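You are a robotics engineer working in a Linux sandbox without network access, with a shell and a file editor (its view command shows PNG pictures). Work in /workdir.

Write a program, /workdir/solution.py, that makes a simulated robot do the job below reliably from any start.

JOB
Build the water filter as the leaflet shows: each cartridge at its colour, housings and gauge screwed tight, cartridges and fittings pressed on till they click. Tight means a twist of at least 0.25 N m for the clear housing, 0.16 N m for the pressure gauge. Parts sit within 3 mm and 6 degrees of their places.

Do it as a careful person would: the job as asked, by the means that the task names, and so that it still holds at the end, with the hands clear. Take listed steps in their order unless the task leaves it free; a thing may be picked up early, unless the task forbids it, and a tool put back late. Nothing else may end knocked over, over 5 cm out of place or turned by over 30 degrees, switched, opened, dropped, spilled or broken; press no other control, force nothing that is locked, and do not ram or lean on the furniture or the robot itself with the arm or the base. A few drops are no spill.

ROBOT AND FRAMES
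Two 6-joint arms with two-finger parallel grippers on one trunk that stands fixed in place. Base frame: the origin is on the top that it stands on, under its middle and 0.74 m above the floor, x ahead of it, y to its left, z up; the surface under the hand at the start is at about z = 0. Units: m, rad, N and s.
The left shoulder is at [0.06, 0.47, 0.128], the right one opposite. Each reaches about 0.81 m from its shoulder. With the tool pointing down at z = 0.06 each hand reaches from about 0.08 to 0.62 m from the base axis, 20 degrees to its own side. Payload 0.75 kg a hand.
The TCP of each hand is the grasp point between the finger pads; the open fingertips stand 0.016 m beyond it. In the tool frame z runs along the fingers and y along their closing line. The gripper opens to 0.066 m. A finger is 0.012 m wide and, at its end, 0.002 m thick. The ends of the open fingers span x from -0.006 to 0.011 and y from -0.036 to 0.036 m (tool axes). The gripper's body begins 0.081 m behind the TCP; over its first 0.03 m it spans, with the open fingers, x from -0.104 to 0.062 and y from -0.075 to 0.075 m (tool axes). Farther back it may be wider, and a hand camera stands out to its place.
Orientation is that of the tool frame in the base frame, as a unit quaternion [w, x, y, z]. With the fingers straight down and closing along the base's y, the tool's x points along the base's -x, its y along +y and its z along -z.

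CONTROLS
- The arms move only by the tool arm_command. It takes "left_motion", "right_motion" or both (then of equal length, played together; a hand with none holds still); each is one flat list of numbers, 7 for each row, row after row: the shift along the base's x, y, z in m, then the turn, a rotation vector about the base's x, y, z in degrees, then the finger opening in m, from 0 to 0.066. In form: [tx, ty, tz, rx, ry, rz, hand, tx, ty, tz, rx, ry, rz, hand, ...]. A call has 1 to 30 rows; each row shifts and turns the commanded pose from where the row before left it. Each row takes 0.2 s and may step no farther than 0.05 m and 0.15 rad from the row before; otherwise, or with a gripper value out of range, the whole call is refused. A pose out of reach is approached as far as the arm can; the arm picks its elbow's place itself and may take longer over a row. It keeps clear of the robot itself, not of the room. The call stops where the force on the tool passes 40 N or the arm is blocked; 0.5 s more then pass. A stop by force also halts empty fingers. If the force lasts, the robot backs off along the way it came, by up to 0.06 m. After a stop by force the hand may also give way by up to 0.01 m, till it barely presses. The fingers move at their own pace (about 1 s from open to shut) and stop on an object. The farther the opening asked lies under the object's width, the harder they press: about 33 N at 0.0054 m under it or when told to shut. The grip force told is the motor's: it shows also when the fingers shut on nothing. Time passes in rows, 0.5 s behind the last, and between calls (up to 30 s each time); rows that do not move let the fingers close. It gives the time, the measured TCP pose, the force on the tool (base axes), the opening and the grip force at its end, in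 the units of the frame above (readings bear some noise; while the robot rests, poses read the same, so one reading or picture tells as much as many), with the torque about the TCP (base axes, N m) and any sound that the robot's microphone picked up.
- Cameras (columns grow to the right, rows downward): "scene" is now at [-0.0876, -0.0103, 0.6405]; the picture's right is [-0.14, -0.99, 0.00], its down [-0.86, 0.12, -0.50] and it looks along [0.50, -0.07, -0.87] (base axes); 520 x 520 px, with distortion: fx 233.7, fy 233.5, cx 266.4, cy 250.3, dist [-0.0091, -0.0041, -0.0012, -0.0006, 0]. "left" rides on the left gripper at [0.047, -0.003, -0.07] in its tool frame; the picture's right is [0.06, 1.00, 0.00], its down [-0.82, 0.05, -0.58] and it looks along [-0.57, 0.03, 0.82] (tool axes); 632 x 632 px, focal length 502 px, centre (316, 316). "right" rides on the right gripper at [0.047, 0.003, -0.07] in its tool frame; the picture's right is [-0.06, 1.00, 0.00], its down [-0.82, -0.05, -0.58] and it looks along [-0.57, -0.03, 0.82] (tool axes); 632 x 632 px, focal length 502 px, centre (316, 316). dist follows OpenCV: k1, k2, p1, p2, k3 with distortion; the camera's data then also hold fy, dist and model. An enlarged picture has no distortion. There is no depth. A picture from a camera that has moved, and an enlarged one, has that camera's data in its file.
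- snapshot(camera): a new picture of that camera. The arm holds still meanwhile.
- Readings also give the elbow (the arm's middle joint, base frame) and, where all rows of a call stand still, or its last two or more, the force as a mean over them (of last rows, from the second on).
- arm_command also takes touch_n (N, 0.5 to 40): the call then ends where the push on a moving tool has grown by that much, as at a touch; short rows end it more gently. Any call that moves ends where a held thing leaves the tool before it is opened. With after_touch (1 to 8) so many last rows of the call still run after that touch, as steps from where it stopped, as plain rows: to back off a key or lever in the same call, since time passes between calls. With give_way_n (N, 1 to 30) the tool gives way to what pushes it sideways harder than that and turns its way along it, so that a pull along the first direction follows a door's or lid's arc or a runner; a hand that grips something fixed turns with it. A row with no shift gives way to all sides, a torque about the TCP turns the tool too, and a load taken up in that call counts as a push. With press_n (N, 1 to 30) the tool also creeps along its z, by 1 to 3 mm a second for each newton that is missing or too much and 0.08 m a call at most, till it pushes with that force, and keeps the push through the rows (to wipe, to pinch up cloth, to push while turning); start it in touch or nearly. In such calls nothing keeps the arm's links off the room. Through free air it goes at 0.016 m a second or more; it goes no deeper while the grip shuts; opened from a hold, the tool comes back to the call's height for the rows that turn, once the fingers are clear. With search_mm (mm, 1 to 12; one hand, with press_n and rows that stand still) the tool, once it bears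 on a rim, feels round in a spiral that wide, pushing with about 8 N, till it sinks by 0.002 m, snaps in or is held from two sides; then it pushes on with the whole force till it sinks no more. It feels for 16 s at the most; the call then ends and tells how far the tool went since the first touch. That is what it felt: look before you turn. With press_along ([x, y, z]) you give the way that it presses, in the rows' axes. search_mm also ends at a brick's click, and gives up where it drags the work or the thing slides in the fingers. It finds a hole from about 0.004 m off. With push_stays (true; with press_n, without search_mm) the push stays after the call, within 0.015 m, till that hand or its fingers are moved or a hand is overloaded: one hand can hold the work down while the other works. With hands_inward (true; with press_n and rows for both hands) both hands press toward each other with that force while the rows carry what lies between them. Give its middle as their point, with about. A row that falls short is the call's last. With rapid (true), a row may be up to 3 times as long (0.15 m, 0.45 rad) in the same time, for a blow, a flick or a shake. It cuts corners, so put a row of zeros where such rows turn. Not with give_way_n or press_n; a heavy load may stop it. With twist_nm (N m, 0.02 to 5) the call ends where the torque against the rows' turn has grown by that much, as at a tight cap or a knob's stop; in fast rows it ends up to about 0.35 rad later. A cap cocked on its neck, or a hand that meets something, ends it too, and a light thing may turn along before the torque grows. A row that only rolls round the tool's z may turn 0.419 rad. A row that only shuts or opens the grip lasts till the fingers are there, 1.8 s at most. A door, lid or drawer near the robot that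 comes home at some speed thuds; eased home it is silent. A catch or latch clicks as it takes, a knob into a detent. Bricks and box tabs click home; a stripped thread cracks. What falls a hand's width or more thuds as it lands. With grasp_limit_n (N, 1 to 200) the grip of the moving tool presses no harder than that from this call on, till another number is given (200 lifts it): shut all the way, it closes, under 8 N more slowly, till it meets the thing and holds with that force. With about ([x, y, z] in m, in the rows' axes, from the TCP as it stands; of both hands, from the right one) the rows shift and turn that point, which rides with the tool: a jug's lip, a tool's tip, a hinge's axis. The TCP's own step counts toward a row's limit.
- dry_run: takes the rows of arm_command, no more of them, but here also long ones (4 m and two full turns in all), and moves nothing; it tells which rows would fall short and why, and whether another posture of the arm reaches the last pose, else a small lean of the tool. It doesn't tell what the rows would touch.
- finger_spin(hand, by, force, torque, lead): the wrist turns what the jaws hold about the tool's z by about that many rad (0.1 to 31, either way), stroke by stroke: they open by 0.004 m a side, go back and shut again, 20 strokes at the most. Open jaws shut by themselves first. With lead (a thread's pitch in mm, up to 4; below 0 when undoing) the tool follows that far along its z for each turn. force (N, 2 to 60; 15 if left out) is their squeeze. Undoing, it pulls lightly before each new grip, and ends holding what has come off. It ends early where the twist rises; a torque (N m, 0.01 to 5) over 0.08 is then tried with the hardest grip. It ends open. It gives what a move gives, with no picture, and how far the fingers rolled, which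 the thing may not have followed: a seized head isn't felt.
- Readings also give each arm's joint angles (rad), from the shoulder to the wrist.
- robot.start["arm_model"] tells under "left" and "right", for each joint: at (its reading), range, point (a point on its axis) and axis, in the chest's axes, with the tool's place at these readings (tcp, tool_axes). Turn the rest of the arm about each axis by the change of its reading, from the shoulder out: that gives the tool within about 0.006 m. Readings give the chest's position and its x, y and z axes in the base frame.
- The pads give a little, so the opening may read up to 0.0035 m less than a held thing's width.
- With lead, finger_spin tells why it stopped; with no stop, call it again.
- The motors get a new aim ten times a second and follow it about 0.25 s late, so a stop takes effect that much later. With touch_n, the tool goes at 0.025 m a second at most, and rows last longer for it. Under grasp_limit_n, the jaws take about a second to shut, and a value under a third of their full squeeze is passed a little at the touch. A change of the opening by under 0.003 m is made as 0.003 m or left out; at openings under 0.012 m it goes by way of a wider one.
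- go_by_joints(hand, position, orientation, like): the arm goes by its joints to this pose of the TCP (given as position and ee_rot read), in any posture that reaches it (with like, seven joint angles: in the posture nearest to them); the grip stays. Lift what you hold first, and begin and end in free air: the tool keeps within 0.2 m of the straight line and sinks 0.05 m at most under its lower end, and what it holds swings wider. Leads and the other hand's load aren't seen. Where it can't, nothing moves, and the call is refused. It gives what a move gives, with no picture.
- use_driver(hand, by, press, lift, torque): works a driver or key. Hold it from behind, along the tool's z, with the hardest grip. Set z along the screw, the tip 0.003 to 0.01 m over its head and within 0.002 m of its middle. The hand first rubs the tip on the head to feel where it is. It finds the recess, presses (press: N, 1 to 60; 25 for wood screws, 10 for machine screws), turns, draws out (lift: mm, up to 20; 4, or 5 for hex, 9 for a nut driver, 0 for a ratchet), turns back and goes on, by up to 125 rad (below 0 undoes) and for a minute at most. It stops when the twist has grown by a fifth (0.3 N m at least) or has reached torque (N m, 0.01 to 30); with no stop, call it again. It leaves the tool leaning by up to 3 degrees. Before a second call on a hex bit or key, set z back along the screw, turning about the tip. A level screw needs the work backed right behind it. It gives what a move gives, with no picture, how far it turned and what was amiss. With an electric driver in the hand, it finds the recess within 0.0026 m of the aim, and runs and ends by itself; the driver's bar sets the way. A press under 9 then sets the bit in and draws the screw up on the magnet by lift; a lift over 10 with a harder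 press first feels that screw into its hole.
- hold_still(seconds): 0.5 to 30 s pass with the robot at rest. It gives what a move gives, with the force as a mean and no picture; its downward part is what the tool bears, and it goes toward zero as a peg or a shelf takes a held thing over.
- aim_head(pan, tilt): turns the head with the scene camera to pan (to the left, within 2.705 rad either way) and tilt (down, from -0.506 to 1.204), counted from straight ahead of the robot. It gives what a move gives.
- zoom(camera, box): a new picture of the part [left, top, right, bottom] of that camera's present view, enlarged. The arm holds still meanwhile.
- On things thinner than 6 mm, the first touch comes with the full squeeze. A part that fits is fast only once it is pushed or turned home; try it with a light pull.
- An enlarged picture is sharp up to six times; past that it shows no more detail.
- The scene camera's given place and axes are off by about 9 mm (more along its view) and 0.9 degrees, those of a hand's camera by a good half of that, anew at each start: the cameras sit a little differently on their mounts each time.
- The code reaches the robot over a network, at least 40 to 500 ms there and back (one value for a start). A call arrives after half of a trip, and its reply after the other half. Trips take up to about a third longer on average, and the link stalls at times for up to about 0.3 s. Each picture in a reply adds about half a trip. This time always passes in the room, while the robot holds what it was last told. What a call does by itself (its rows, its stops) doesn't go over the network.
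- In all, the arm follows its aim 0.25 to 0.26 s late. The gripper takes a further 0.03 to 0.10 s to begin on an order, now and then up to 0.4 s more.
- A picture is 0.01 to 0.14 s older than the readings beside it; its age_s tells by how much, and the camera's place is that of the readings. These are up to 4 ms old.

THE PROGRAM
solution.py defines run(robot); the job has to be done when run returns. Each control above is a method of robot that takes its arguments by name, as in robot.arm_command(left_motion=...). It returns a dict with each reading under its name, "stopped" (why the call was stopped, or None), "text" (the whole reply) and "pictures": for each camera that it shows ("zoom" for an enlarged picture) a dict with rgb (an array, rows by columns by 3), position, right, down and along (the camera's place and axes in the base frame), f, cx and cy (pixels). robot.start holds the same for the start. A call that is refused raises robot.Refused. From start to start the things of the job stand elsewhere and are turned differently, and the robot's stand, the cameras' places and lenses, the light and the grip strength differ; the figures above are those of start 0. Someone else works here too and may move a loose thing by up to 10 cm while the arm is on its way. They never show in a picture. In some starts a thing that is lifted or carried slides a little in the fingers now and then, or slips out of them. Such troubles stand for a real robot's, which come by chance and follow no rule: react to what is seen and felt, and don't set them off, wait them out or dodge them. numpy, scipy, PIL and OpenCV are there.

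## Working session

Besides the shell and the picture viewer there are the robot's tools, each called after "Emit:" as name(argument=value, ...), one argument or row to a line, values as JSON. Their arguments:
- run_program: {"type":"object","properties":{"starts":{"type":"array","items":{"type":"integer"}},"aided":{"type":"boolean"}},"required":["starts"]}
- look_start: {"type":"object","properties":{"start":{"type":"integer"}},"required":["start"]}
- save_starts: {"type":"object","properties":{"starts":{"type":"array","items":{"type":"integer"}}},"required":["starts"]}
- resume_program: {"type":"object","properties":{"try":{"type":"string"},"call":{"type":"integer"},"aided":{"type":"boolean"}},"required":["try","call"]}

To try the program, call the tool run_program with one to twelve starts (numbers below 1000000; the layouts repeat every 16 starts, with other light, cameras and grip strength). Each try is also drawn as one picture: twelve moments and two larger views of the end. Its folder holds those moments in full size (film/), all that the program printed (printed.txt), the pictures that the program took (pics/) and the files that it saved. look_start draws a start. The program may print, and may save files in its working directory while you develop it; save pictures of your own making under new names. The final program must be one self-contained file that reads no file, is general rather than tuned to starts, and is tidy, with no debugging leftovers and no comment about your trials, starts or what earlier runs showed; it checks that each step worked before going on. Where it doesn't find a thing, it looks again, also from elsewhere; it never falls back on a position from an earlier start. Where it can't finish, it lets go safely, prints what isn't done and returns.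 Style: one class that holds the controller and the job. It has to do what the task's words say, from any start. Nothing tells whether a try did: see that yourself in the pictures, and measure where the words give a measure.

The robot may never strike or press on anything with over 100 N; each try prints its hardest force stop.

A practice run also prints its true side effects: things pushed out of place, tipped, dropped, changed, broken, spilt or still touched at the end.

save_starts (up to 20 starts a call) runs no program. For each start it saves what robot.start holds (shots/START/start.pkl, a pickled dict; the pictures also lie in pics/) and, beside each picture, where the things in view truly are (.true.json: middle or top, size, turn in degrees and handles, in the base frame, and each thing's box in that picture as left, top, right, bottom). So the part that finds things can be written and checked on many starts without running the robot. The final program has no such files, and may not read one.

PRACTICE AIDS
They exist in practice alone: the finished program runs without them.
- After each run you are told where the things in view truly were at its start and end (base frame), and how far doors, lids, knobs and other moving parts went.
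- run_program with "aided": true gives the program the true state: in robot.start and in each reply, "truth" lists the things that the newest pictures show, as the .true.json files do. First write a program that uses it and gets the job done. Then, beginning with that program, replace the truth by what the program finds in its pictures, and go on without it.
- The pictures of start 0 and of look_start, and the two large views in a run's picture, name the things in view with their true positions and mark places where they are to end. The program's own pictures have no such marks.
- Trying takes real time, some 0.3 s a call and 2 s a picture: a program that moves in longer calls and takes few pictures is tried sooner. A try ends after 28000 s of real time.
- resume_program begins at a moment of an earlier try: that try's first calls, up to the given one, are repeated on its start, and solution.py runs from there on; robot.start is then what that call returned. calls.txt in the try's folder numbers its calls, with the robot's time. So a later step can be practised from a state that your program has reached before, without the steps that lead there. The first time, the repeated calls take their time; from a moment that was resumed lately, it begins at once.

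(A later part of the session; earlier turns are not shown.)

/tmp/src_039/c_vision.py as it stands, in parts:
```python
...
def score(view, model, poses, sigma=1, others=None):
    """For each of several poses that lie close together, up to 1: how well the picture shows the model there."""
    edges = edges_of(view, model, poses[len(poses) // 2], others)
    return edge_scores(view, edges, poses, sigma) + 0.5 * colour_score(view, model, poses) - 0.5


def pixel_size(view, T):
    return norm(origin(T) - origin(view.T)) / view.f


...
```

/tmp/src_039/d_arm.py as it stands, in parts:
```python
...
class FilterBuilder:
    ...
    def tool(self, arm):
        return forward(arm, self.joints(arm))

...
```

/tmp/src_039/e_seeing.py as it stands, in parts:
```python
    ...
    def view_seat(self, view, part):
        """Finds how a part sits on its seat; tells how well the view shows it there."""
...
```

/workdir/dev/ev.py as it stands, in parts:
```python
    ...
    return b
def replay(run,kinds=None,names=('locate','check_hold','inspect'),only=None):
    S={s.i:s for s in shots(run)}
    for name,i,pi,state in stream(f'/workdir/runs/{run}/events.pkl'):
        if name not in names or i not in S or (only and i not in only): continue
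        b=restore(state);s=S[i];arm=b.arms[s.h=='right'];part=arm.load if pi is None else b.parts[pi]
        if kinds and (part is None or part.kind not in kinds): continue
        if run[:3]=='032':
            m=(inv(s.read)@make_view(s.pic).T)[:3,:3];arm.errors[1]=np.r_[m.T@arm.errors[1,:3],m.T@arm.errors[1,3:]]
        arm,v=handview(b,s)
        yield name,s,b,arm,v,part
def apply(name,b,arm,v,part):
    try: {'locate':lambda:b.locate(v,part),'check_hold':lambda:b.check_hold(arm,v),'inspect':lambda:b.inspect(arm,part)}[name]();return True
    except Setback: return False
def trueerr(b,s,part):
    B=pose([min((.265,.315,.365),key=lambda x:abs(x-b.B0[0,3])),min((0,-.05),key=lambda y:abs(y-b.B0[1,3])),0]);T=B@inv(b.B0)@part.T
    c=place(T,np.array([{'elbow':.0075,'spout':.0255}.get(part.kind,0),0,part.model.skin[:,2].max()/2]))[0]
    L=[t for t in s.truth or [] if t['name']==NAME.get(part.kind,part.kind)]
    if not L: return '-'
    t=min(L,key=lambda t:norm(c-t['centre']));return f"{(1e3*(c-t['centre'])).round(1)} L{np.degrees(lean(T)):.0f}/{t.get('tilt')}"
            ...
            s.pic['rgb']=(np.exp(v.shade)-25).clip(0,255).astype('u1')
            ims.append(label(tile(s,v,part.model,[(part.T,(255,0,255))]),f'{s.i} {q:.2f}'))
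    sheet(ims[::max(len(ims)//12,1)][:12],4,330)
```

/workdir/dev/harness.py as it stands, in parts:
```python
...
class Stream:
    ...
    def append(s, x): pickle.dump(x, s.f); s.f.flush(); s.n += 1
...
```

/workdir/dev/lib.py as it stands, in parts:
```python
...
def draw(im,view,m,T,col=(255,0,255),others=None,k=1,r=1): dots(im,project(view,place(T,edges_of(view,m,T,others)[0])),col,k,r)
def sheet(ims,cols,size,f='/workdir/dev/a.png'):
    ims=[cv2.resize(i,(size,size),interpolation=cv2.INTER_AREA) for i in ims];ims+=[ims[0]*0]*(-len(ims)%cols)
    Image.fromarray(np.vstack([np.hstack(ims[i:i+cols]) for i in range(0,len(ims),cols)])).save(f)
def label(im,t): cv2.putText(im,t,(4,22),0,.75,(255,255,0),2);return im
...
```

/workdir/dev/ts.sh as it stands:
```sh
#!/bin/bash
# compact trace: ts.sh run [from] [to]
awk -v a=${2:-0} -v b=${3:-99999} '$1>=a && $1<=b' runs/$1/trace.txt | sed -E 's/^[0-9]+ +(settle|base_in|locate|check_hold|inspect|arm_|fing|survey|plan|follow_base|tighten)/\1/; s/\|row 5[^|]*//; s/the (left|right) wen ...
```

Emit:
run_program(
  starts=[128,134,141,142,143,145],
  aided=true,
)

```text
start 128: the program ran to its end; ended at 1694 s after 870 calls; force stops 0; side effects: none; picture: runs/039_start128/film.png
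truly, at the start (base frame, m): red seal ring middle [0.487, 0.001, 0.015], turned -79.0 degrees; red seal ring middle [0.501, -0.07, 0.015], turned -79.0 degrees; red seal ring middle [0.514, -0.141, 0.015], turned -79.0 degrees; white cartridge middle [0.298, 0.215, 0.044], turned 166.0 degrees; clear housing middle [0.238, -0.279, 0.064], turned -127.0 degrees; black cartridge middle [0.246, 0.097, 0.044], turned -93.0 degrees; clear housing middle [0.384, -0.32, 0.064], turned -69.0 degrees; green cartridge middle [0.456, 0.182, 0.044], turned 101.0 degrees; clear housing middle [0.516, -0.246, 0.064], turned 97.0 degrees; inlet elbow middle [0.174, 0.29, 0.018], turned 120.0 degrees; blue knob middle [0.492, -0.335, 0.014], turned -11.0 degrees; swan neck spout middle [0.294, -0.445, 0.07], turned 174.0 degrees; yellow month wheel middle [0.174, 0.22, 0.007], turned -121.0 degrees; pressure gauge middle [0.354, 0.334, 0.017], turned -21.0 degrees; filter base middle [0.365, -0.05, 0.035], turned -90.0 degrees; ring rest middle [0.501, -0.07, 0.006], turned -79.0 degrees
truly, at the end (base frame, m): red seal ring middle [0.382, -0.131, 0.036], turned -58.0 degrees; red seal ring middle [0.383, 0.033, 0.036], turned -65.0 degrees; red seal ring middle [0.383, -0.049, 0.036], turned -69.0 degrees; white cartridge middle [0.382, 0.033, 0.097], turned 151.0 degrees; clear housing middle [0.382, -0.049, 0.103], turned 57.0 degrees; black cartridge middle [0.382, -0.049, 0.097], turned -93.0 degrees; clear housing middle [0.382, 0.033, 0.103], turned 167.0 degrees; green cartridge middle [0.382, -0.131, 0.097], turned 37.0 degrees; clear housing middle [0.382, -0.131, 0.103], turned -84.0 degrees; inlet elbow middle [0.397, 0.117, 0.051], turned -89.0 degrees; blue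 knob middle [0.324, -0.201, 0.047], turned 93.0 degrees; swan neck spout middle [0.397, -0.233, 0.104], turned -90.0 degrees; yellow month wheel middle [0.316, -0.049, 0.04], turned -98.0 degrees; pressure gauge middle [0.324, 0.103, 0.05], turned -41.0 degrees; foot gasket middle [0.265, -0.61, 0.014], turned -90.0 degrees; slip ring middle [0.265, -0.68, 0.016], turned -90.0 degrees
The filter is built.
cpu 156 440 MB

start 134: the program ran to its end; ended at 1253 s after 623 calls; force stops 0; side effects: none; picture: runs/039_start134/film.png
truly, at the start (base frame, m): red seal ring middle [0.431, 0.017, 0.015], turned -105.0 degrees; red seal ring middle [0.412, -0.053, 0.015], turned -105.0 degrees; red seal ring middle [0.394, -0.123, 0.015], turned -105.0 degrees; white cartridge middle [0.299, 0.266, 0.044], turned -119.0 degrees; clear housing middle [0.039, -0.102, 0.064], turned -45.0 degrees; black cartridge middle [0.089, 0.335, 0.044], turned 94.0 degrees; clear housing middle [0.176, -0.282, 0.064], turned -113.0 degrees; green cartridge middle [0.393, 0.15, 0.044], turned -103.0 degrees; clear housing middle [0.371, -0.254, 0.064], turned 32.0 degrees; inlet elbow middle [0.087, 0.207, 0.018], turned 96.0 degrees; blue knob middle [0.212, -0.464, 0.014], turned -13.0 degrees; swan neck spout middle [0.485, -0.295, 0.07], turned -150.0 degrees; yellow month wheel middle [0.185, 0.424, 0.007], turned -115.0 degrees; pressure gauge middle [0.314, 0.341, 0.017], turned -64.0 degrees; leaflet middle [0.527, 0.335, 0.133], turned -90.0 degrees; scrap tray middle [0.355, -0.64, 0.011], turned -90.0 degrees
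truly, at the end (base frame, m): red seal ring middle [0.284, 0.082, 0.036], turned -43.0 degrees; red seal ring middle [0.285, -0.082, 0.036], turned -99.0 degrees; red seal ring middle [0.284, 0.0, 0.036], turned -85.0 degrees; white cartridge middle [0.392, 0.186, 0.044], turned -120.0 degrees; clear housing middle [0.039, -0.102, 0.064], turned -45.0 degrees; black cartridge middle [0.089, 0.335, 0.044], turned 94.0 degrees; clear housing middle [0.176, -0.282, 0.064], turned -113.0 degrees; green cartridge middle [0.393, 0.149, 0.044], turned -103.0 degrees; clear housing middle [0.371, -0.254, 0.064], turned 32.0 degrees; inlet elbow middle [0.299, 0.166, 0.051], turned -89.0 degrees; blue knob middle [0.227, -0.152, 0.047], turned 45.0 degrees; swan neck spout middle [0.485, -0.295, 0.07], turned -150.0 degrees; yellow month wheel middle [0.219, 0.0, 0.04], turned -128.0 degrees; pressure gauge middle [0.226, 0.152, 0.05], turned -60.0 degrees; foot gasket middle [0.165, -0.56, 0.014], turned -90.0 degrees; foot flange middle [0.255, -0.58, 0.006], turned -90.0 degrees
white cartridge: the white cartridge does not lie in the fingers as it should
white cartridge: the white cartridge does not lie in the fingers as it should
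white cartridge: the white cartridge does not lie in the fingers as it should
white cartridge: the white cartridge does not lie in the fingers as it should
white cartridge: no hand can pick up the fallen white cartridge
white cartridge: no hand can pick up the fallen white cartridge
white cartridge: no hand can pick up the fallen white cartridge
white cartridge: no hand can pick up the fallen white cartridge
white cartridge: no hand can pick up the fallen white cartridge
white cartridge: no hand can pick up the fallen white cartridge
white cartridge: no hand can pick up the fallen white cartridge
white cartridge: no hand can pick up the fallen white cartridge
white cartridge: no hand can pick up the fallen white cartridge
white cartridge: no hand can pick up the fallen white cartridge
Not done: white cartridge, black cartridge, green cartridge, housing, housing, housing, spout
cpu 181 257 MB

start 141: the program ran to its end; ended at 925 s after 516 calls; force stops 0; side effects: none; picture: runs/039_start141/film.png
truly, at the start (base frame, m): red seal ring middle [0.534, -0.023, 0.015], turned -91.0 degrees; red seal ring middle [0.533, -0.095, 0.015], turned -91.0 degrees; red seal ring middle [0.533, -0.167, 0.015], turned -91.0 degrees; white cartridge middle [0.408, 0.244, 0.044], turned 131.0 degrees; clear housing middle [0.054, -0.312, 0.064], turned 51.0 degrees; black cartridge middle [0.198, 0.177, 0.044], turned -84.0 degrees; clear housing middle [0.313, -0.368, 0.064], turned 96.0 degrees; green cartridge middle [0.481, 0.064, 0.044], turned -64.0 degrees; clear housing middle [0.442, -0.326, 0.064], turned 118.0 degrees; inlet elbow middle [0.157, 0.1, 0.018], turned 145.0 degrees; swan neck spout middle [0.194, -0.317, 0.07], turned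 -158.0 degrees; yellow month wheel middle [0.21, 0.317, 0.007], turned -14.0 degrees; pressure gauge middle [0.475, 0.343, 0.017], turned -119.0 degrees; filter base middle [0.365, -0.05, 0.035], turned -90.0 degrees; ring rest middle [0.533, -0.095, 0.006], turned -91.0 degrees; leaflet middle [0.629, 0.27, 0.133], turned -90.0 degrees
truly, at the end (base frame, m): red seal ring middle [0.534, -0.023, 0.015], turned -91.0 degrees; red seal ring middle [0.533, -0.095, 0.015], turned -91.0 degrees; red seal ring middle [0.533, -0.167, 0.015], turned -91.0 degrees; white cartridge middle [0.408, 0.244, 0.044], turned 131.0 degrees; clear housing middle [0.054, -0.312, 0.064], turned 51.0 degrees; black cartridge middle [0.198, 0.177, 0.044], turned -84.0 degrees; clear housing middle [0.313, -0.368, 0.064], turned 96.0 degrees; green cartridge middle [0.481, 0.064, 0.044], turned -64.0 degrees; clear housing middle [0.442, -0.326, 0.064], turned 118.0 degrees; inlet elbow middle [0.398, 0.117, 0.051], turned -95.0 degrees; blue knob middle [0.327, -0.202, 0.047], turned 86.0 degrees; swan neck spout middle [0.194, -0.317, 0.07], turned -158.0 degrees; yellow month wheel middle [0.318, -0.05, 0.04], turned -17.0 degrees; pressure gauge middle [0.325, 0.102, 0.05], turned -165.0 degrees; foot gasket middle [0.265, -0.61, 0.014], turned -90.0 degrees; slip ring middle [0.265, -0.68, 0.016], turned -90.0 degrees
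Not done: elbow, ring, ring, ring, white cartridge, black cartridge, green cartridge, housing, housing, housing, spout
cpu 84 238 MB

start 142: the program ran to its end; ended at 1865 s after 903 calls; force stops 0; side effects: none; picture: runs/039_start142/film.png
truly, at the start (base frame, m): red seal ring middle [0.444, 0.057, 0.015], turned -91.0 degrees; red seal ring middle [0.443, -0.015, 0.015], turned -91.0 degrees; red seal ring middle [0.441, -0.087, 0.015], turned -91.0 degrees; white cartridge middle [0.318, 0.282, 0.044], turned -96.0 degrees; clear housing middle [0.167, -0.204, 0.064], turned -90.0 degrees; black cartridge middle [0.244, 0.251, 0.044], turned -84.0 degrees; clear housing middle [0.347, -0.286, 0.064], turned -145.0 degrees; green cartridge middle [0.432, 0.179, 0.044], turned 41.0 degrees; clear housing middle [0.543, -0.156, 0.064], turned 155.0 degrees; inlet elbow middle [0.128, 0.298, 0.018], turned 92.0 degrees; swan neck spout middle [0.429, -0.417, 0.07], turned -33.0 degrees; yellow month wheel middle [0.257, 0.396, 0.007], turned -46.0 degrees; pressure gauge middle [0.404, 0.336, 0.017], turned 57.0 degrees; filter base middle [0.315, 0.0, 0.035], turned -90.0 degrees; ring rest middle [0.443, -0.015, 0.006], turned -91.0 degrees; leaflet middle [0.579, 0.32, 0.133], turned -90.0 degrees
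truly, at the end (base frame, m): red seal ring middle [0.334, 0.083, 0.036], turned -88.0 degrees; red seal ring middle [0.334, -0.081, 0.036], turned -154.0 degrees; red seal ring middle [0.334, 0.001, 0.036], turned -89.0 degrees; white cartridge middle [0.335, 0.083, 0.097], turned -127.0 degrees; clear housing middle [0.335, -0.081, 0.103], turned 75.0 degrees; black cartridge middle [0.335, 0.001, 0.097], turned -150.0 degrees; clear housing middle [0.335, 0.083, 0.103], turned 78.0 degrees; green cartridge middle [0.335, -0.081, 0.097], turned 22.0 degrees; clear housing middle [0.335, 0.001, 0.103], turned -66.0 degrees; inlet elbow middle [0.35, 0.166, 0.051], turned -89.0 degrees; blue knob middle [0.277, -0.151, 0.047], turned -100.0 degrees; swan neck spout middle [0.35, -0.183, 0.104], turned -90.0 degrees; yellow month wheel middle [0.269, 0.001, 0.04], turned -50.0 degrees; pressure gauge middle [0.277, 0.153, 0.05], turned 22.0 degrees; foot gasket middle [0.215, -0.56, 0.014], turned -90.0 degrees; foot flange middle [0.305, -0.58, 0.006], turned -90.0 degrees
The filter is built.
cpu 151 438 MB

start 143: the program ran to its end; ended at 1859 s after 893 calls; force stops 0; side effects: none; picture: runs/039_start143/film.png
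truly, at the start (base frame, m): red seal ring middle [0.482, 0.093, 0.015], turned -91.0 degrees; red seal ring middle [0.481, 0.021, 0.015], turned -91.0 degrees; red seal ring middle [0.479, -0.051, 0.015], turned -91.0 degrees; white cartridge middle [0.408, 0.28, 0.044], turned 84.0 degrees; clear housing middle [0.25, -0.254, 0.064], turned 26.0 degrees; black cartridge middle [0.244, 0.232, 0.044], turned 153.0 degrees; clear housing middle [0.413, -0.287, 0.064], turned 34.0 degrees; green cartridge middle [0.475, 0.229, 0.044], turned 59.0 degrees; clear housing middle [0.55, -0.2, 0.064], turned -35.0 degrees; inlet elbow middle [0.138, 0.329, 0.018], turned 121.0 degrees; blue knob middle [0.057, -0.213, 0.014], turned -71.0 degrees; swan neck spout middle [0.39, -0.44, 0.07], turned 120.0 degrees; yellow month wheel middle [0.13, 0.048, 0.007], turned -39.0 degrees; pressure gauge middle [0.343, 0.418, 0.017], turned 158.0 degrees; filter base middle [0.365, 0.0, 0.035], turned -90.0 degrees; ring rest middle [0.481, 0.021, 0.006], turned -91.0 degrees
truly, at the end (base frame, m): red seal ring middle [0.385, 0.001, 0.036], turned -86.0 degrees; red seal ring middle [0.385, 0.083, 0.036], turned -124.0 degrees; red seal ring middle [0.385, -0.082, 0.036], turned -24.0 degrees; white cartridge middle [0.384, 0.083, 0.097], turned 71.0 degrees; clear housing middle [0.384, 0.083, 0.103], turned -110.0 degrees; black cartridge middle [0.384, 0.001, 0.097], turned 148.0 degrees; clear housing middle [0.385, -0.081, 0.103], turned -140.0 degrees; green cartridge middle [0.385, -0.081, 0.097], turned -22.0 degrees; clear housing middle [0.384, 0.001, 0.103], turned 156.0 degrees; inlet elbow middle [0.399, 0.167, 0.051], turned -89.0 degrees; blue knob middle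 [0.327, -0.151, 0.047], turned -123.0 degrees; swan neck spout middle [0.39, -0.444, 0.07], turned 125.0 degrees; yellow month wheel middle [0.318, 0.001, 0.04], turned -94.0 degrees; pressure gauge middle [0.326, 0.153, 0.05], turned 129.0 degrees; foot gasket middle [0.265, -0.56, 0.014], turned -90.0 degrees; slip ring middle [0.265, -0.63, 0.016], turned -90.0 degrees
elbow: the elbow is not where it was
spout: the spout does not go onto its seat
spout: no hand can pick up the fallen spout
spout: no hand can pick up the fallen spout
spout: no hand can pick up the fallen spout
spout: no hand can pick up the fallen spout
spout: no hand can pick up the fallen spout
spout: no hand can pick up the fallen spout
spout: no hand can pick up the fallen spout
spout: no hand can pick up the fallen spout
spout: no hand can pick up the fallen spout
spout: no hand can pick up the fallen spout
spout: no hand can pick up the fallen spout
spout: no hand can pick up the fallen spout
spout: no hand can pick up the fallen spout
Not done: spout
cpu 236 451 MB

start 145: the program ran to its end; ended at 1445 s after 799 calls; force stops 0; side effects: none; picture: runs/039_start145/film.png
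truly, at the start (base frame, m): red seal ring middle [0.475, 0.054, 0.015], turned -75.0 degrees; red seal ring middle [0.494, -0.015, 0.015], turned -75.0 degrees; red seal ring middle [0.513, -0.085, 0.015], turned -75.0 degrees; white cartridge middle [0.212, 0.302, 0.044], turned 68.0 degrees; clear housing middle [0.225, -0.388, 0.064], turned -47.0 degrees; black cartridge middle [0.164, 0.109, 0.044], turned -165.0 degrees; clear housing middle [0.237, -0.268, 0.064], turned -133.0 degrees; green cartridge middle [0.385, 0.249, 0.044], turned 101.0 degrees; clear housing middle [0.454, -0.22, 0.064], turned 11.0 degrees; inlet elbow middle [0.085, 0.193, 0.018], turned 46.0 degrees; blue knob middle [0.126, -0.218, 0.014], turned 171.0 degrees; swan neck spout middle [0.452, -0.37, 0.07], turned 27.0 degrees; yellow month wheel middle [0.325, 0.267, 0.007], turned 88.0 degrees; pressure gauge middle [0.367, 0.37, 0.017], turned 90.0 degrees; scrap tray middle [0.405, -0.64, 0.011], turned -90.0 degrees; valve cartridge middle [0.305, -0.67, 0.03], turned -90.0 degrees
truly, at the end (base frame, m): red seal ring middle [0.332, 0.002, 0.036], turned -17.0 degrees; red seal ring middle [0.333, -0.081, 0.036], turned -55.0 degrees; red seal ring middle [0.332, 0.083, 0.036], turned -62.0 degrees; white cartridge middle [0.332, 0.083, 0.097], turned 55.0 degrees; clear housing middle [0.333, 0.001, 0.103], turned 165.0 degrees; black cartridge middle [0.333, 0.001, 0.097], turned -52.0 degrees; clear housing middle [0.332, 0.083, 0.103], turned -2.0 degrees; green cartridge middle [0.333, -0.081, 0.097], turned 75.0 degrees; clear housing middle [0.333, -0.081, 0.103], turned -153.0 degrees; inlet elbow middle [0.347, 0.167, 0.051], turned -90.0 degrees; blue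 knob middle [0.276, -0.151, 0.047], turned 158.0 degrees; swan neck spout middle [0.349, -0.182, 0.104], turned -90.0 degrees; yellow month wheel middle [0.267, 0.001, 0.04], turned 86.0 degrees; pressure gauge middle [0.274, 0.153, 0.05], turned 52.0 degrees; foot gasket middle [0.215, -0.56, 0.014], turned -90.0 degrees; foot flange middle [0.305, -0.58, 0.006], turned -90.0 degrees
The filter is built.
cpu 142 436 MB
```

```bash
cd /workdir; dev/ts.sh 039_start141 | cut -c1-700 | tail -17 | head -8; echo; dev/ts.sh 039_start143 | cut -c1-1200 | tail -15 | head -3; echo;  dev/ts.sh 039_start134 | cut -c1-900 | grep -n -E "white|^[0-9]+ [a-z]" | head -8
```

```text
117 == gauge t223 F[0.1 -0.1 0.0] q0.79 loc [0.3 -0.1 -0.0] L0/0 q0.57 s[0.6 -0.4 0.7] the torque grew by the amount asked tighten False 0.30 the torque grew by the amount asked tighten True 0.37 B[-1.4 0.9 0.2] q0.79 inspect rel[0.2 -0.5 -0.2] [2.5 -0.6 -0.2] L0/0 q0.66 
172 == knob t334 F[-1.4 0.5 0.0] q0.79 plan right knob at [ 0.39 -0.435] tilt0 c0.0 loc [0.1 -0.5 -1.5] L0/0 q0.83 s[0.0 0.1 -0.2] hold [1.4 0.5 -2.9] L0/0 w0.0325 q0.78 B[-2.1 -0.0 -0.0] q0.64 s[-0.5 -0.4 -0.3] hold [0.9 0.5 -3.1] L0/1 w0.0325 q0.77 went[0.0027, 0.0019, -0.0128]|it sank and bears again, or is held from two sides hold [1.2 0.1 -1.8] L0/1 w0.0325 q0.82 snap B[-2.1 0.1 0.1] q0.73 inspect rel[0.8 0.6 0.1] [0.4 0.8 -0.4] L0/0 q0.80 
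205 == wheel t386 F[-1.4 0.5 0.0] q0.79 plan left wheel at [0.2 0.322] tilt8 c0.3 loc [0.3 0.8 -0.4] L0/0 q0.92 s[1.3 0.7 0.4] hold [0.4 -0.9 -0.4] L1/1 w0.0286 q0.86 B[-0.4 -0.5 -0.2] q0.74 s[-0.6 -0.7 -0.2] hold [0.6 -1.1 -0.3] L3/4 w0.0286 q0.80 went[-0.0018, 0.0038, -0.0062]|it sank and bears again, or is held from two sides hold [0.4 -0.9 -0.2] L6/6 w0.0286 q0.75 snap B[-1.1 -0.1 0.2] q0.80 inspect rel[-0.5 0.2 0.9] [-0.9 0.3 0.4] L0/0 q0.91 
240 == elbow t441 F[-1.2 0.4 0.0] q0.81 plan left elbow at [0.141 0.111] tilt16 c2.3 loc [-0.1 0.7 -0.8] L0/0 dyaw0.0 q0.79 s[-1.2 -0.5 0.6] hold [1.7 -1.9 0.2] L2/2 dyaw-5.0 w0.0230 q0.53 B[0.5 -1.3 0.5] q0.58 s[0.5 -0.6 0.1] hold [3.4 -2.5 0.2] L4/4 dyaw-15.9 w0.0223 q0.55 snap B[0.3 -1.5 1.0] q0.75 inspect rel[0.5 0.6 0.1] [-0.4 -0.3 -0.0] L0/0 dyaw1.0 yaw-4.4 q0.55 
273 == elbow t497 F[-1.2 0.4 0.0] q0.82 loc [1.3 -2.3 0.5] L0/0 dyaw0.3 q0.52 s[-0.6 -0.7 -0.3] B[-0.1 -1.6 1.1] q0.83 inspect rel[0.1 0.5 0.3] [-0.3 -0.8 0.2] L0/0 dyaw0.9 yaw-4.5 q0.55 
290 == elbow t527 F[-1.2 0.4 0.0] q0.83 loc [1.3 -2.3 0.4] L0/0 dyaw0.4 q0.49 s[-0.7 -0.5 -1.2] B[0.2 -1.7 0.8] q0.79 inspect rel[0.5 0.9 -0.4] [-0.5 -0.4 -0.5] L0/0 dyaw0.5 yaw-4.9 q0.54 
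310 == elbow t562 F[-1.2 0.4 0.0] q0.82 loc [1.1 -2.3 0.4] L0/0 dyaw0.4 q0.49 s[-0.6 1.7 -1.2] B[-0.1 -1.5 0.9] q0.78 inspect rel[0.9 1.0 -0.9] [-0.6 -0.0 -0.9] L0/0 dyaw0.5 yaw-4.8 q0.58 
331 == elbow t597 F[-1.2 0.4 0.0] q0.82 loc [1.5 -2.5 0.5] L0/0 dyaw0.2 q0.49 s[0.6 0.5 0.5] B[-0.2 -1.4 1.0] q0.81 inspect rel[0.9 1.0 -0.9] [-0.6 0.0 -1.0] L0/0 dyaw0.6 yaw-4.7 q0.57 

747 == housing t1534 F[-0.7 0.5 0.0] q0.79 loc [-0.2 -0.1 4.2] L0/0 q0.63 s[-0.2 0.2 0.9] the torque grew by the amount asked tighten True 0.51 B[-0.7 0.8 0.6] q0.72 inspect rel[-0.3 0.1 3.9] [-0.3 -0.2 3.9] L0/0 q0.62 
769 == spout t1575 F[-0.7 0.5 0.0] q0.78 plan right spout at [ 0.406 -0.466] tilt0 c1.7 loc [0.2 -0.3 -0.2] L0/0 dyaw-1.5 q0.71 s[-0.6 -0.4 -1.1] hold [-1.0 3.8 0.8] L5/1 dyaw-0.9 w0.0081 q0.46 hold [-0.7 3.8 3.2] L0/5 dyaw-1.4 w0.0081 q0.50 B[-0.6 0.7 1.1] q0.75 s[0.0 -0.2 -0.2] hold [-0.4 2.9 2.1] L2/5 dyaw0.2 w0.0081 q0.50 went[0.0047, -0.0071, -0.0021] hold [0.8 1.8 2.3] L3/5 dyaw3.6 w0.0081 q0.54 hold [1.3 1.1 1.5] L0/2 dyaw4.5 w0.0081 q0.51 B[-0.5 0.7 0.6] q0.73 s[0.3 0.4 0.4] hold [2.5 -0.1 0.9] L1/1 dyaw5.0 w0.0081 q0.59 went[0.0054, -0.0101, -0.0019] hold [-3.4 2.6 2.6] L3/7 dyaw-5.6 w0.0081 q0.47 hold [-2.6 2.4 2.3] L1/5 dyaw-4.8 w0.0081 q0.46 B[-0.7 0.8 0.6] q0.75 s[0.3 0.1 -0.5] hold [-1.6 1.0 0.8] L2/3 dyaw-2.3 w0.0081 q0.56 went[0.0024, -0.0097, -0.0014] hold [-3.7 2.8 2.5] L2/8 dyaw-6.4 w0.0081 q0.48 834 SETBACK the spout does not go onto its s[1.0 0.6 0.1] 
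844 == spout t1754 F[-0.6 0.5 0.0] q0.78 851 examine [0.49 0.09] spout [] 854 examine [0.56 0.25] ['spout [165.9 619.4 -55.4] L96/0 dyaw-127.3'] 857 SETBACK no hand can pick up the fallen spout 

1:6 find_base q0.75 39 calibrate left [-0.1 -0.8 0.8 -0.7 -2.6 -3. ] [-3.2 0.1 -10.1] [-19.1 0.2 1.9] q0.34 79 calibrate right [ 0.2 -0.3 0.5 -1. -1.6 -2. ] [0.4 4.3 -1.8] [-10.3 3.0 0.7] q0.81 85 examine [0.07 0.21] elbow [] 89 examine [ 0.48 -0.29] spout ['spout [0.2 -0.4 -0.4] L0/0 dyaw-0.3'] 92 examine [ 0.43 -0.29] [] 95 examine [ 0.21 -0.32] [] 98 examine [ 0.05 -0.12] [] 102 examine [0.46 0.18] [] 105 examine [0.1 0.39] [] 108 examine [0.34 0.31] [] 112 examine [ 0.59 -0.32] [] 115 examine [ 0.12 -0.42] [] 118 examine [ 0.12 -0.14] [] 122 examine [0.12 0.14] ['elbow [-0.4 0.6 1.3] L0/0 dyaw-0.9'] 
11:394 == white cartridge t824 F[-0.4 0.3 0.0] q0.86 plan left white cartridge at [0.287 0.27 ] tilt0 c0.0 loc [-0.3 -0.0 2.3] L0/0 q0.49 s[-0.4 -0.5 -0.1] hold [-2.5 5.7 2.8] L8/0 w0.0345 q0.34 hold [-4.8 10.8 4.9] L8/7 w0.0345 q0.32 hold [-9.1 16.8 5.7] L3/15 w0.0345 q0.16 B[0.3 -0.6 -1.1] q0.82 s[0.4 0.4 -0.2] 426 SETBACK the white cartridge does not lie in the fingers as it should s[1.7 -0.9 0.6] 
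12:436 == white cartridge t900 F[-0.5 0.4 0.0] q0.86 443 examine [0.32 0.25] white cartridge ['white cartridge [-1.9 0.3 4.8] L0/0'] plan left white cartridge at [0.314 0.246] tilt0 c0.0 loc [-0.5 -0.3 2.2] L0/0 q0.50 s[-0.3 -0.3 -0.1] hold [-1.7 6.2 3.9] L9/0 w0.0345 q0.33 hold [-7.5 11.0 5.1] L8/8 w0.0345 q0.34 463 SETBACK the white cartridge does not lie in the fingers as it should s[0.5 -0.9 -0.2] 
13:473 == white cartridge t965 F[-0.4 0.4 0.0] q0.86 480 examine [0.34 0.23] white cartridge ['white cartridge [-2.1 0.5 4.6] L0/0'] plan left white cartridge at [0.338 0.232] tilt0 c0.0 loc [-0.9 0.1 2.4] L0/0 q0.56 s[-0.2 0.0 -0.1] hold [-2.1 5.6 3.8] L8/0 w0.0345 q0.30 hold [-5.9 10.9 4.9] L8/8 w0.0345 q0.32 500 SETBACK the white cartridge does not lie in the fingers as it should s[-0.2 -1.1 -0.5] 
14:510 == white cartridge t1029 F[-0.4 0.3 0.0] q0.86 517 examine [0.36 0.22] white cartridge ['white cartridge [-1.7 -0.0 4.3] L0/0'] plan left white cartridge at [0.356 0.213] tilt0 c0.0 loc [-0.5 -0.3 2.2] L0/0 q0.60 s[-0.4 -0.7 -0.0] hold [-2.7 7.0 3.8] L9/0 w0.0345 q0.34 hold [-5.9 11.1 5.0] L9/9 w0.0345 q0.27 537 SETBACK the white cartridge does not lie in the fingers as it should s[0.0 -0.3 -0.7] 
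15:547 == white cartridge t1094 F[-0.4 0.4 0.0] q0.86 554 examine [0.38 0.19] white cartridge [] 557 examine [0.39 0.2 ] ['white cartridge [74.3 33.9 -25.5] L89/0'] 558 SETBACK no hand can pick up the fallen white cartridge 
16:558 == white cartridge t1119 F[-0.4 0.3 0.0] q0.86 564 examine [0.38 0.19] white cartridge ['white cartridge [52.6 171.4 -25.9] L90/0'] 565 SETBACK no hand can pick up the fallen white cartridge 
17:565 == white cartridge t1133 F[-0.4 0.3 0.0] q0.86 571 examine [0.38 0.19] white cartridge ['white cartridge [52.6 172.2 -25.9] L89/0'] 572 SETBACK no hand can pick up the fallen white cartridge 
```

```bash
cd /workdir/dev; cat t24.py | grep -n -A12 "def handview"; cat > t65.py <<'E'
from ev import *
run=sys.argv[1];only=[int(x) for x in sys.argv[2].split(',')] if ',' in sys.argv[2] else range(*map(int,sys.argv[2].split('-')));ims=[]
for name,s,b,arm,v,part in replay(run,only=only):
    T0=b.tool(arm)@arm.hold if name=='check_hold' else part.T
    if name=='inspect': q=b.view_seat(v,part);ok=True
    else: ok=apply(name,b,arm,v,part)
    q=score(v,part.model,part.T[None],max(.0002/pixel_size(v,part.T),1))[0]
    print(s.i,name[:5],ok or 'FAIL',trueerr(b,s,part),'q%.2f'%q)
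    im=s.pic['rgb'].copy();draw(im,v,part.model,T0,(0,160,255));draw(im,v,part.model,part.T,(255,0,255))
    ims.append(label(im,f'{s.i} {q:.2f}'))
n=int(sys.argv[3]) if len(sys.argv)>3 else 6
sheet(ims[:n],3 if n>4 else 2,480 if n>4 else 632)
E
python t65.py 039_start134 394-430 4
```

```text
7:def handview(b,s):
8-    b.reading=s.st;arm=b.arms[s.h=='right'];b.wait=lambda *a,**k:None;b.call=lambda *a,**k:{'pictures':{s.h:s.pic}}
9-    return arm,b.look(arm)
10-def frameB(b): return pose([min((.265,.315,.365),key=lambda x:abs(x-b.base[0,3])),min((0,-.05),key=lambda y:abs(y-b.base[1,3])),0])
11-if __name__=='__main__':
12-  ims=[];m=PARTS['ring']
13-  for run in('018_start2','018_start4','018_start7'):
14-    for s in shots(run):
15-        if s.h=='scene' or not .004<s.st[s.h+'_grip_width']<.0068: continue
16-        R=[t for t in s.truth if 'ring' in t['name'] and 'rest' not in t['name'] and t['centre'][2]>.06]
17-        if not R: continue
18-        b=builder(run,s.i);arm,v=handview(b,s);tool=b.tool(arm)
19-        c=place(b.base@inv(frameB(b)),np.array(R[0]['centre']))[0];side=np.sign(place(inv(tool),c)[0,1])
394 inspe True [ 0.  -0.1  0.2] L0/0 q0.62
401 locat True [-0.3 -0.   2.3] L0/0 q0.53
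411 check True [-2.5  5.7  2.8] L8/0 q0.34
414 check True [-4.8 10.8  4.9] L8/7 q0.32
417 check True [-9.1 16.8  5.7] L3/15 q0.16
424 check FAIL [-17.1  29.8  43.7] L3/21 q-0.26
```

View /workdir/dev/a.png

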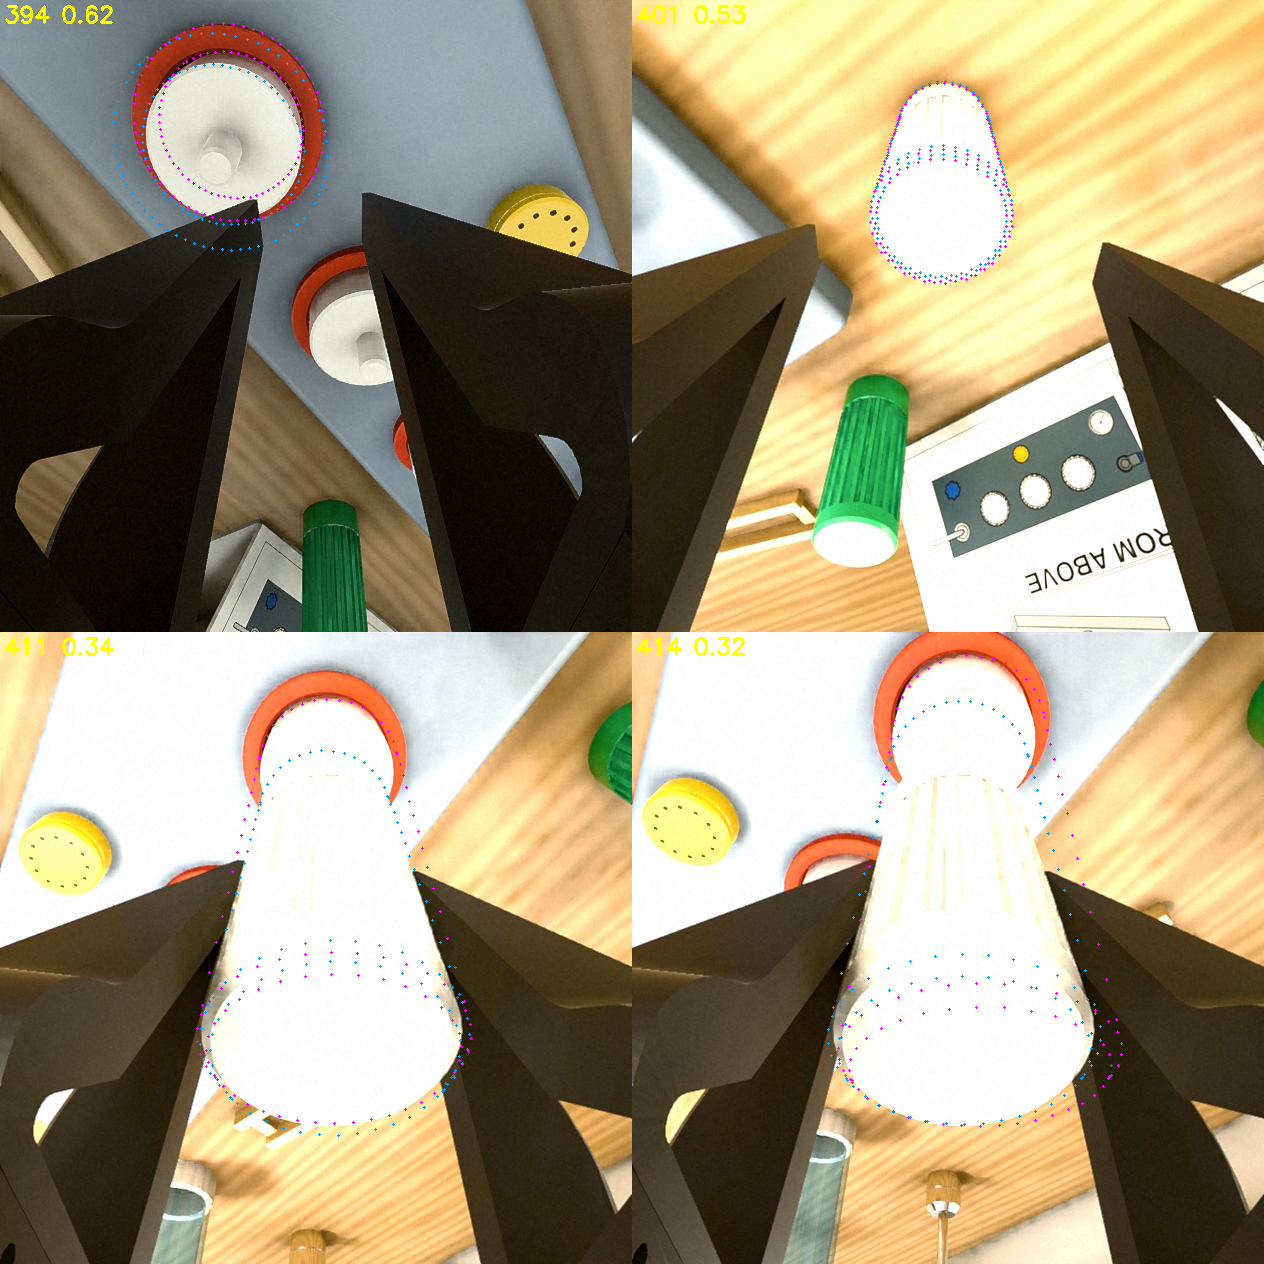

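```bash
cd /workdir/dev; python t65.py 039_start143 769-850 6; cd ..; dev/ts.sh 039_start128 | cut -c1-520
```

```text
769 inspe True [-0.3 -0.2  3.9] L0/0 q0.61
776 locat True [ 0.2 -0.3 -0.2] L0/0 q0.70
787 check True [-1.   3.8  0.8] L5/1 q0.46
790 check True [-0.7  3.8  3.2] L0/5 q0.50
796 check True [-0.4  2.9  2.1] L2/5 q0.50
799 check True [0.8 1.8 2.3] L3/5 q0.54
805 check True [1.3 1.1 1.5] L0/2 q0.51
813 check True [ 2.5 -0.1  0.9] L1/1 q0.59
816 check True [-3.4  2.6  2.6] L3/7 q0.47
821 check True [-2.6  2.4  2.3] L1/5 q0.46
829 check True [-1.6  1.   0.8] L2/3 q0.56
832 check True [-3.7  2.8  2.5] L2/8 q0.48
6 find_base q0.54 45 calibrate left [ 0.1 -0.3 0.3 -1.1 1.8 -1.6] [0.4 -0.9 2.8] [11.6 -11.3 0.5] q0.80 84 calibrate right [-0.3 -0.1 -0.2 3.5 2.1 -1.1] [2.1 -7.7 -9.2] [11.6 -13.8 -1.4] q0.82 90 examine [0.18 0.28] elbow ['elbow [-0.5 0.8 0.6] L0/0 dyaw0.7'] 94 examine [ 0.3 -0.45] spout ['spout [-0.1 -0.4 -0.4] L0/0 dyaw-0.2'] 
95 == gauge t213 F[0.0 0.0 0.0] q0.76 plan left gauge at [0.36 0.323] tilt0 c0.0 loc [0.1 0.2 0.3] L0/0 q0.90 s[0.1 0.1 1.0] hold [0.6 0.5 0.3] L1/0 w0.0383 q0.68 B[-0.8 1.2 0.5] q0.77 s[-0.1 0.4 -0.0] hold [0.2 -0.0 -1.0] L1/0 w0.0383 q0.79 B[-0.7 1.0 0.1] q0.78 inspect rel[0.5 -0.4 4.2] [0.6 -0.3 -0.8] L0/0 q0.81 
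121 == gauge t248 F[-0.1 0.2 0.0] q0.77 loc [-0.3 0.3 -0.8] L0/0 q0.72 s[-0.2 0.4 -0.0] the torque grew by the amount asked tighten False 0.31 the torque grew by the amount asked tighten True 0.38 B[-2.9 2.1 -0.2] q0.73 inspect rel[0.0 -0.3 -0.1] [4.0 -1.1 -0.1] L0/0 q0.76 
176 == knob t365 F[-2.2 1.7 0.0] q0.78 plan right knob at [ 0.498 -0.343] tilt8 c0.4 loc [0.1 -0.0 0.5] L0/0 q0.88 s[0.0 0.1 0.8] hold [0.9 -0.1 0.8] L0/0 w0.0324 q0.82 B[-3.0 1.0 0.7] q0.79 s[0.1 0.3 -0.2] hold [0.8 -0.5 0.4] L0/0 w0.0324 q0.80 snap B[-2.5 1.0 0.8] q0.83 inspect rel[1.0 0.6 -1.4] [1.0 1.0 -1.9] L0/0 q0.83 
208 == wheel t418 F[-2.2 1.7 0.0] q0.79 plan left wheel at [0.18 0.21] tilt8 c0.3 loc [-0.6 1.0 0.6] L0/0 q0.86 s[-1.2 0.9 -0.9] hold [-0.3 -0.3 -0.2] L1/1 w0.0289 q0.84 B[-1.7 1.7 -0.2] q0.70 s[-0.2 0.9 -0.5] hold [0.3 -0.9 -0.3] L2/2 w0.0289 q0.83 went[-0.0005, 0.0008, -0.006]|snap|it sank and bears again, or is held from two sides B[-1.9 1.7 -0.0] q0.74 inspect rel[-0.4 -0.1 0.9] [-0.6 0.3 0.4] L0/0 q0.89 
243 == elbow t472 F[-2.2 1.7 0.0] q0.81 250 examine [0.24 0.25] elbow ['elbow [-0.3 1.2 0.7] L0/0 dyaw0.2'] plan left elbow at [0.235 0.254] tilt0 c0.6 loc [-0.2 1.0 0.7] L0/0 dyaw-0.2 q0.73 s[0.8 -0.8 0.6] hold [0.0 2.3 0.4] L1/1 dyaw-0.3 w0.0238 q0.47 B[-2.2 1.7 0.0] s[0.2 -0.1 -1.3] hold [-0.4 1.7 0.4] L1/1 dyaw0.2 w0.0238 q0.49 went[-0.0001, 0.0004, -0.0111]|it sank and bears again, or is held from two sides hold [-0.5 1.7 0.6] L1/1 dyaw0.4 w0.0238 q0.51 snap B[-2.4 4.0 0.4] q0.68 inspect rel[0.0 -0.0 0.2] [0.5
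282 == ring t547 F[-2.1 1.7 0.0] q0.79 plan right ring at [ 0.508 -0.08 ] tilt8 c3.5 loc [-0.8 -0.4 0.6] L0/0 q0.80 s[0.6 0.8 -0.6] hold [-0.3 -0.2 -0.5] L2/1 w0.0057 q0.92 B[-2.3 1.9 -0.3] q0.85 s[0.2 -0.3 0.2] s[-0.3 -0.9 -0.1] B[-2.7 1.4 -0.4] q0.77 inspect rel[-0.1 -0.1 12.7] [0.3 -0.6 -0.2] L19/16 q0.77 
307 == ring t588 F[-2.1 1.7 0.0] q0.78 s[-0.5 0.9 -1.0] s[2.5 -0.5 2.7] B[-2.9 1.5 -0.0] q0.76 inspect rel[-1.7 -0.6 14.3] [0.2 -0.4 0.2] L30/30 q0.76 
324 == ring t621 F[-2.1 1.7 0.0] q0.79 s[1.1 -0.4 0.6] s[-5.7 -4.7 12.8] B[-2.6 1.7 0.3] q0.71 inspect rel[-0.2 -0.1 13.9] [0.2 0.2 0.1] L19/19 q0.71 
337 == ring t648 F[-1.9 1.7 0.0] q0.78 s[-0.5 0.8 -0.4] s[-1.9 0.6 -1.1] B[-2.4 1.6 0.1] q0.83 inspect rel[0.5 0.2 -0.0] [0.2 -0.0 0.3] L0/0 q0.83 
351 == ring t677 F[-1.9 1.7 0.0] q0.80 plan right ring at [ 0.52 -0.15] tilt0 c3.1 loc [-0.8 -0.6 0.5] L0/0 q0.85 s[-0.1 -0.3 0.2] hold [-0.8 -0.7 0.5] L1/1 w0.0057 q0.93 B[-2.3 1.5 -0.1] q0.69 s[-0.5 0.2 -1.0] s[-0.5 0.6 2.0] B[-2.6 1.5 0.3] q0.83 inspect rel[-0.1 0.1 13.5] [-0.6 0.5 1.6] L15/15 q0.83 
379 == ring t722 F[-1.9 1.7 0.0] q0.80 s[-0.2 0.4 0.8] s[1.3 -1.6 -0.2] B[-2.6 1.8 -0.2] q0.85 inspect rel[0.2 0.0 0.2] [-0.7 -0.2 0.5] L0/0 q0.85 
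394 == ring t750 F[-1.8 1.7 0.0] q0.81 plan right ring at [ 0.495 -0.008] tilt16 c4.3 loc [-0.9 0.0 0.9] L0/0 q0.84 s[-0.3 -1.2 -0.5] hold [0.1 -0.7 0.4] L1/1 w0.0059 q0.81 B[-1.9 2.1 -0.0] q0.82 s[-0.5 -0.6 -1.2] s[0.4 0.0 2.5] B[-1.6 1.8 0.1] q0.78 inspect rel[0.5 -0.3 14.9] [-0.7 -0.9 0.9] L23/24 q0.78 
423 == ring t798 F[-1.9 1.7 0.0] q0.80 s[0.0 -0.2 1.2] s[0.1 0.7 -0.6] B[-1.5 1.6 0.3] q0.75 inspect rel[-0.4 -0.1 0.0] [0.2 -0.3 0.3] L0/0 q0.75 
436 == white cartridge t826 F[-1.9 1.7 0.0] q0.81 plan left white cartridge at [0.302 0.207] tilt0 c0.0 loc [-0.5 1.1 1.0] L0/0 q0.69 s[-0.0 0.3 0.1] hold [-0.3 -0.4 0.6] L1/1 w0.0346 q0.81 B[-2.1 1.5 0.2] q0.90 s[0.0 0.2 -0.3] hold [0.1 -0.5 0.3] L1/0 w0.0346 q0.80 went[-0.0012, 0.0008, -0.0088]|it sank and bears again, or is held from two sides hold [-0.4 -0.4 0.3] L1/1 w0.0346 q0.78 B[-2.1 1.6 0.2] q0.76 inspect rel[-0.3 0.0 5.9] [0.4 -0.2 0.9] L0/0 q0.62 
470 == white cartridge t884 F[-1.9 1.7 0.0] q0.81 s[-0.3 -0.2 0.6] snap B[-2.3 1.9 0.6] q0.80 inspect rel[-0.2 0.0 1.3] [0.5 -0.2 1.3] L0/0 q0.63 
484 == black cartridge t912 F[-1.9 1.7 0.0] q0.80 plan right black cartridge at [0.25 0.088] tilt8 c0.5 loc [-0.6 -0.6 -0.7] L0/0 q0.71 s[0.1 -0.4 -1.2] hold [0.1 0.0 -0.4] L1/1 w0.0346 q0.69 B[-2.1 1.6 0.3] q0.85 s[-0.5 0.4 0.8] hold [-0.1 -0.2 -0.1] L1/0 w0.0346 q0.61 B[-2.3 1.8 0.2] q0.76 inspect rel[0.4 0.8 3.0] [0.4 0.5 -2.0] L0/0 q0.65 
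513 == black cartridge t962 F[-1.9 1.7 0.0] q0.80 s[-0.3 -0.1 1.1] snap B[-2.4 1.9 0.3] q0.79 inspect rel[0.5 -0.9 -0.3] [0.6 -1.0 -0.3] L0/1 q0.56 
526 == green cartridge t988 F[-1.9 1.7 0.0] q0.81 plan left green cartridge at [0.463 0.173] tilt0 c3.0 relay[ 0.18 -0. ] L0>0 t0 loc [0.2 0.5 0.5] L0/0 q0.84 s[-0.8 0.9 -1.1] hold [-0.8 -0.3 -0.4] L0/0 w0.0346 q0.83 s[0.6 -0.6 0.7] 
550 == green cartridge t1038 F[-1.9 1.7 0.0] q0.80 plan right green cartridge at [0.18 0.001] tilt0 c0.0 loc [-0.5 -0.2 -0.5] L0/0 q0.78 s[-0.1 -0.3 -0.8] hold [0.2 -0.1 -0.1] L1/0 w0.0346 q0.64 B[-1.9 1.9 0.3] q0.88 s[0.9 -0.2 1.2] hold [0.1 -0.3 -0.1] L1/2 w0.0346 q0.62 went[-0.0007, -0.0005, -0.0085]|it sank and bears again, or is held from two sides hold [-0.7 -0.7 0.3] L1/1 w0.0346 q0.60 B[-2.0 1.6 0.4] q0.86 inspect rel[-0.0 0.0 5.3] [-0.6 -0.4 0.3] L0/0 q0.75 
587 == green cartridge t1100 F[-1.9 1.7 0.0] q0.81 s[-0.6 0.2 -0.1] snap B[-2.2 1.6 0.4] q0.87 inspect rel[-0.0 -0.1 -0.1] [-0.7 -0.4 -0.1] L0/0 q0.73 
603 == housing t1129 F[-1.9 1.8 0.0] q0.81 plan right housing at [ 0.39 -0.33] tilt0 c4.0 relay[ 0.18 -0. ] L0>0 t0 loc [0.3 -0.9 1.3] L0/0 q0.64 s[0.4 -0.0 -0.1] hold [-0.7 -0.9 -0.2] L0/0 w0.0537 q0.65 s[0.2 -1.0 0.4] 
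626 == housing t1177 F[-1.9 1.7 0.0] q0.81 plan left housing at [ 0.18 -0.001] tilt16 c1.0 loc [-1.0 1.2 1.3] L0/0 q0.50 s[0.5 0.1 0.9] hold [-0.3 -0.1 0.9] L1/1 w0.0540 q0.62 B[-2.0 0.8 0.1] q0.83 s[-0.2 1.0 -3.1] s[-0.1 0.3 -0.2] s[0.0 -0.9 1.1] B[-1.9 1.5 0.6] q0.76 inspect rel[-0.5 0.1 8.2] [-0.9 -0.0 0.2] L0/0 q0.48 
664 == housing t1239 F[-1.7 1.6 0.0] q0.82 loc [-0.7 -0.1 1.3] L0/0 q0.59 s[0.2 1.1 0.9] the torque grew by the amount asked tighten True 0.64 B[-1.7 1.4 0.3] q0.76 inspect rel[-0.5 0.2 1.7] [-0.5 -0.0 1.7] L0/0 q0.63 
702 == housing t1330 F[-1.8 1.6 0.0] q0.79 plan right housing at [ 0.243 -0.288] tilt16 c1.0 loc [-0.1 -1.2 0.4] L0/0 q0.57 s[-0.5 0.6 -0.4] hold [-1.3 -1.2 -0.2] L2/2 w0.0537 q0.42 B[-2.6 2.1 -0.2] q0.79 s[-0.0 -0.9 -0.1] s[-0.4 -1.0 3.4] s[0.6 0.7 1.9] B[-2.5 1.6 0.3] q0.78 inspect rel[-0.1 -0.5 7.8] [0.1 -1.0 -0.2] L0/0 q0.68 
732 == housing t1380 F[-1.8 1.5 0.0] q0.78 loc [-0.2 -0.6 -0.1] L0/0 q0.62 s[-0.3 -0.0 -0.8] the torque grew by the amount asked tighten True 0.50 B[-2.2 1.3 0.5] q0.79 inspect rel[-0.0 0.1 0.3] [0.2 -0.3 0.3] L0/0 q0.68 
768 == housing t1470 F[-1.8 1.6 0.0] q0.77 plan right housing at [ 0.525 -0.257] tilt0 c0.0 loc [-0.6 0.2 1.0] L0/0 q0.68 s[-0.1 -1.2 1.1] hold [-1.0 -0.7 -0.3] L1/1 w0.0537 q0.40 B[-2.5 1.7 0.3] q0.83 s[-0.6 -0.4 0.1] s[0.1 -0.9 -0.9] s[-0.5 -0.1 0.1] B[-2.0 1.4 0.3] q0.80 inspect rel[-0.5 -0.4 8.9] [-1.2 -0.8 0.9] L0/0 q0.67 
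799 == housing t1526 F[-2.0 1.4 0.0] q0.75 loc [-1.3 -1.0 1.4] L0/0 q0.68 s[0.3 -0.3 0.7] the torque grew by the amount asked tighten True 0.67 B[-3.5 0.7 0.0] q0.79 inspect rel[-0.5 -0.4 1.7] [0.8 0.0 1.7] L0/0 q0.71 
837 == spout t1627 F[-3.0 0.7 0.0] q0.75 plan right spout at [ 0.324 -0.458] tilt8 c2.3 loc [1.4 0.6 0.6] L0/0 dyaw-3.5 q0.63 s[0.5 -0.9 0.4] hold [-0.8 0.9 0.8] L1/1 dyaw-3.3 w0.0078 q0.37 B[-2.1 1.0 -0.0] q0.73 s[-0.3 -0.1 -1.0] hold [-1.2 -0.2 0.1] L0/2 dyaw-0.4 w0.0081 q0.38 snap B[-1.6 1.4 0.4] q0.79 inspect rel[0.1 -0.9 -2.5] [-1.7 -0.0 -3.4] L0/0 dyaw-0.5 yaw-0.3 q0.56 
```

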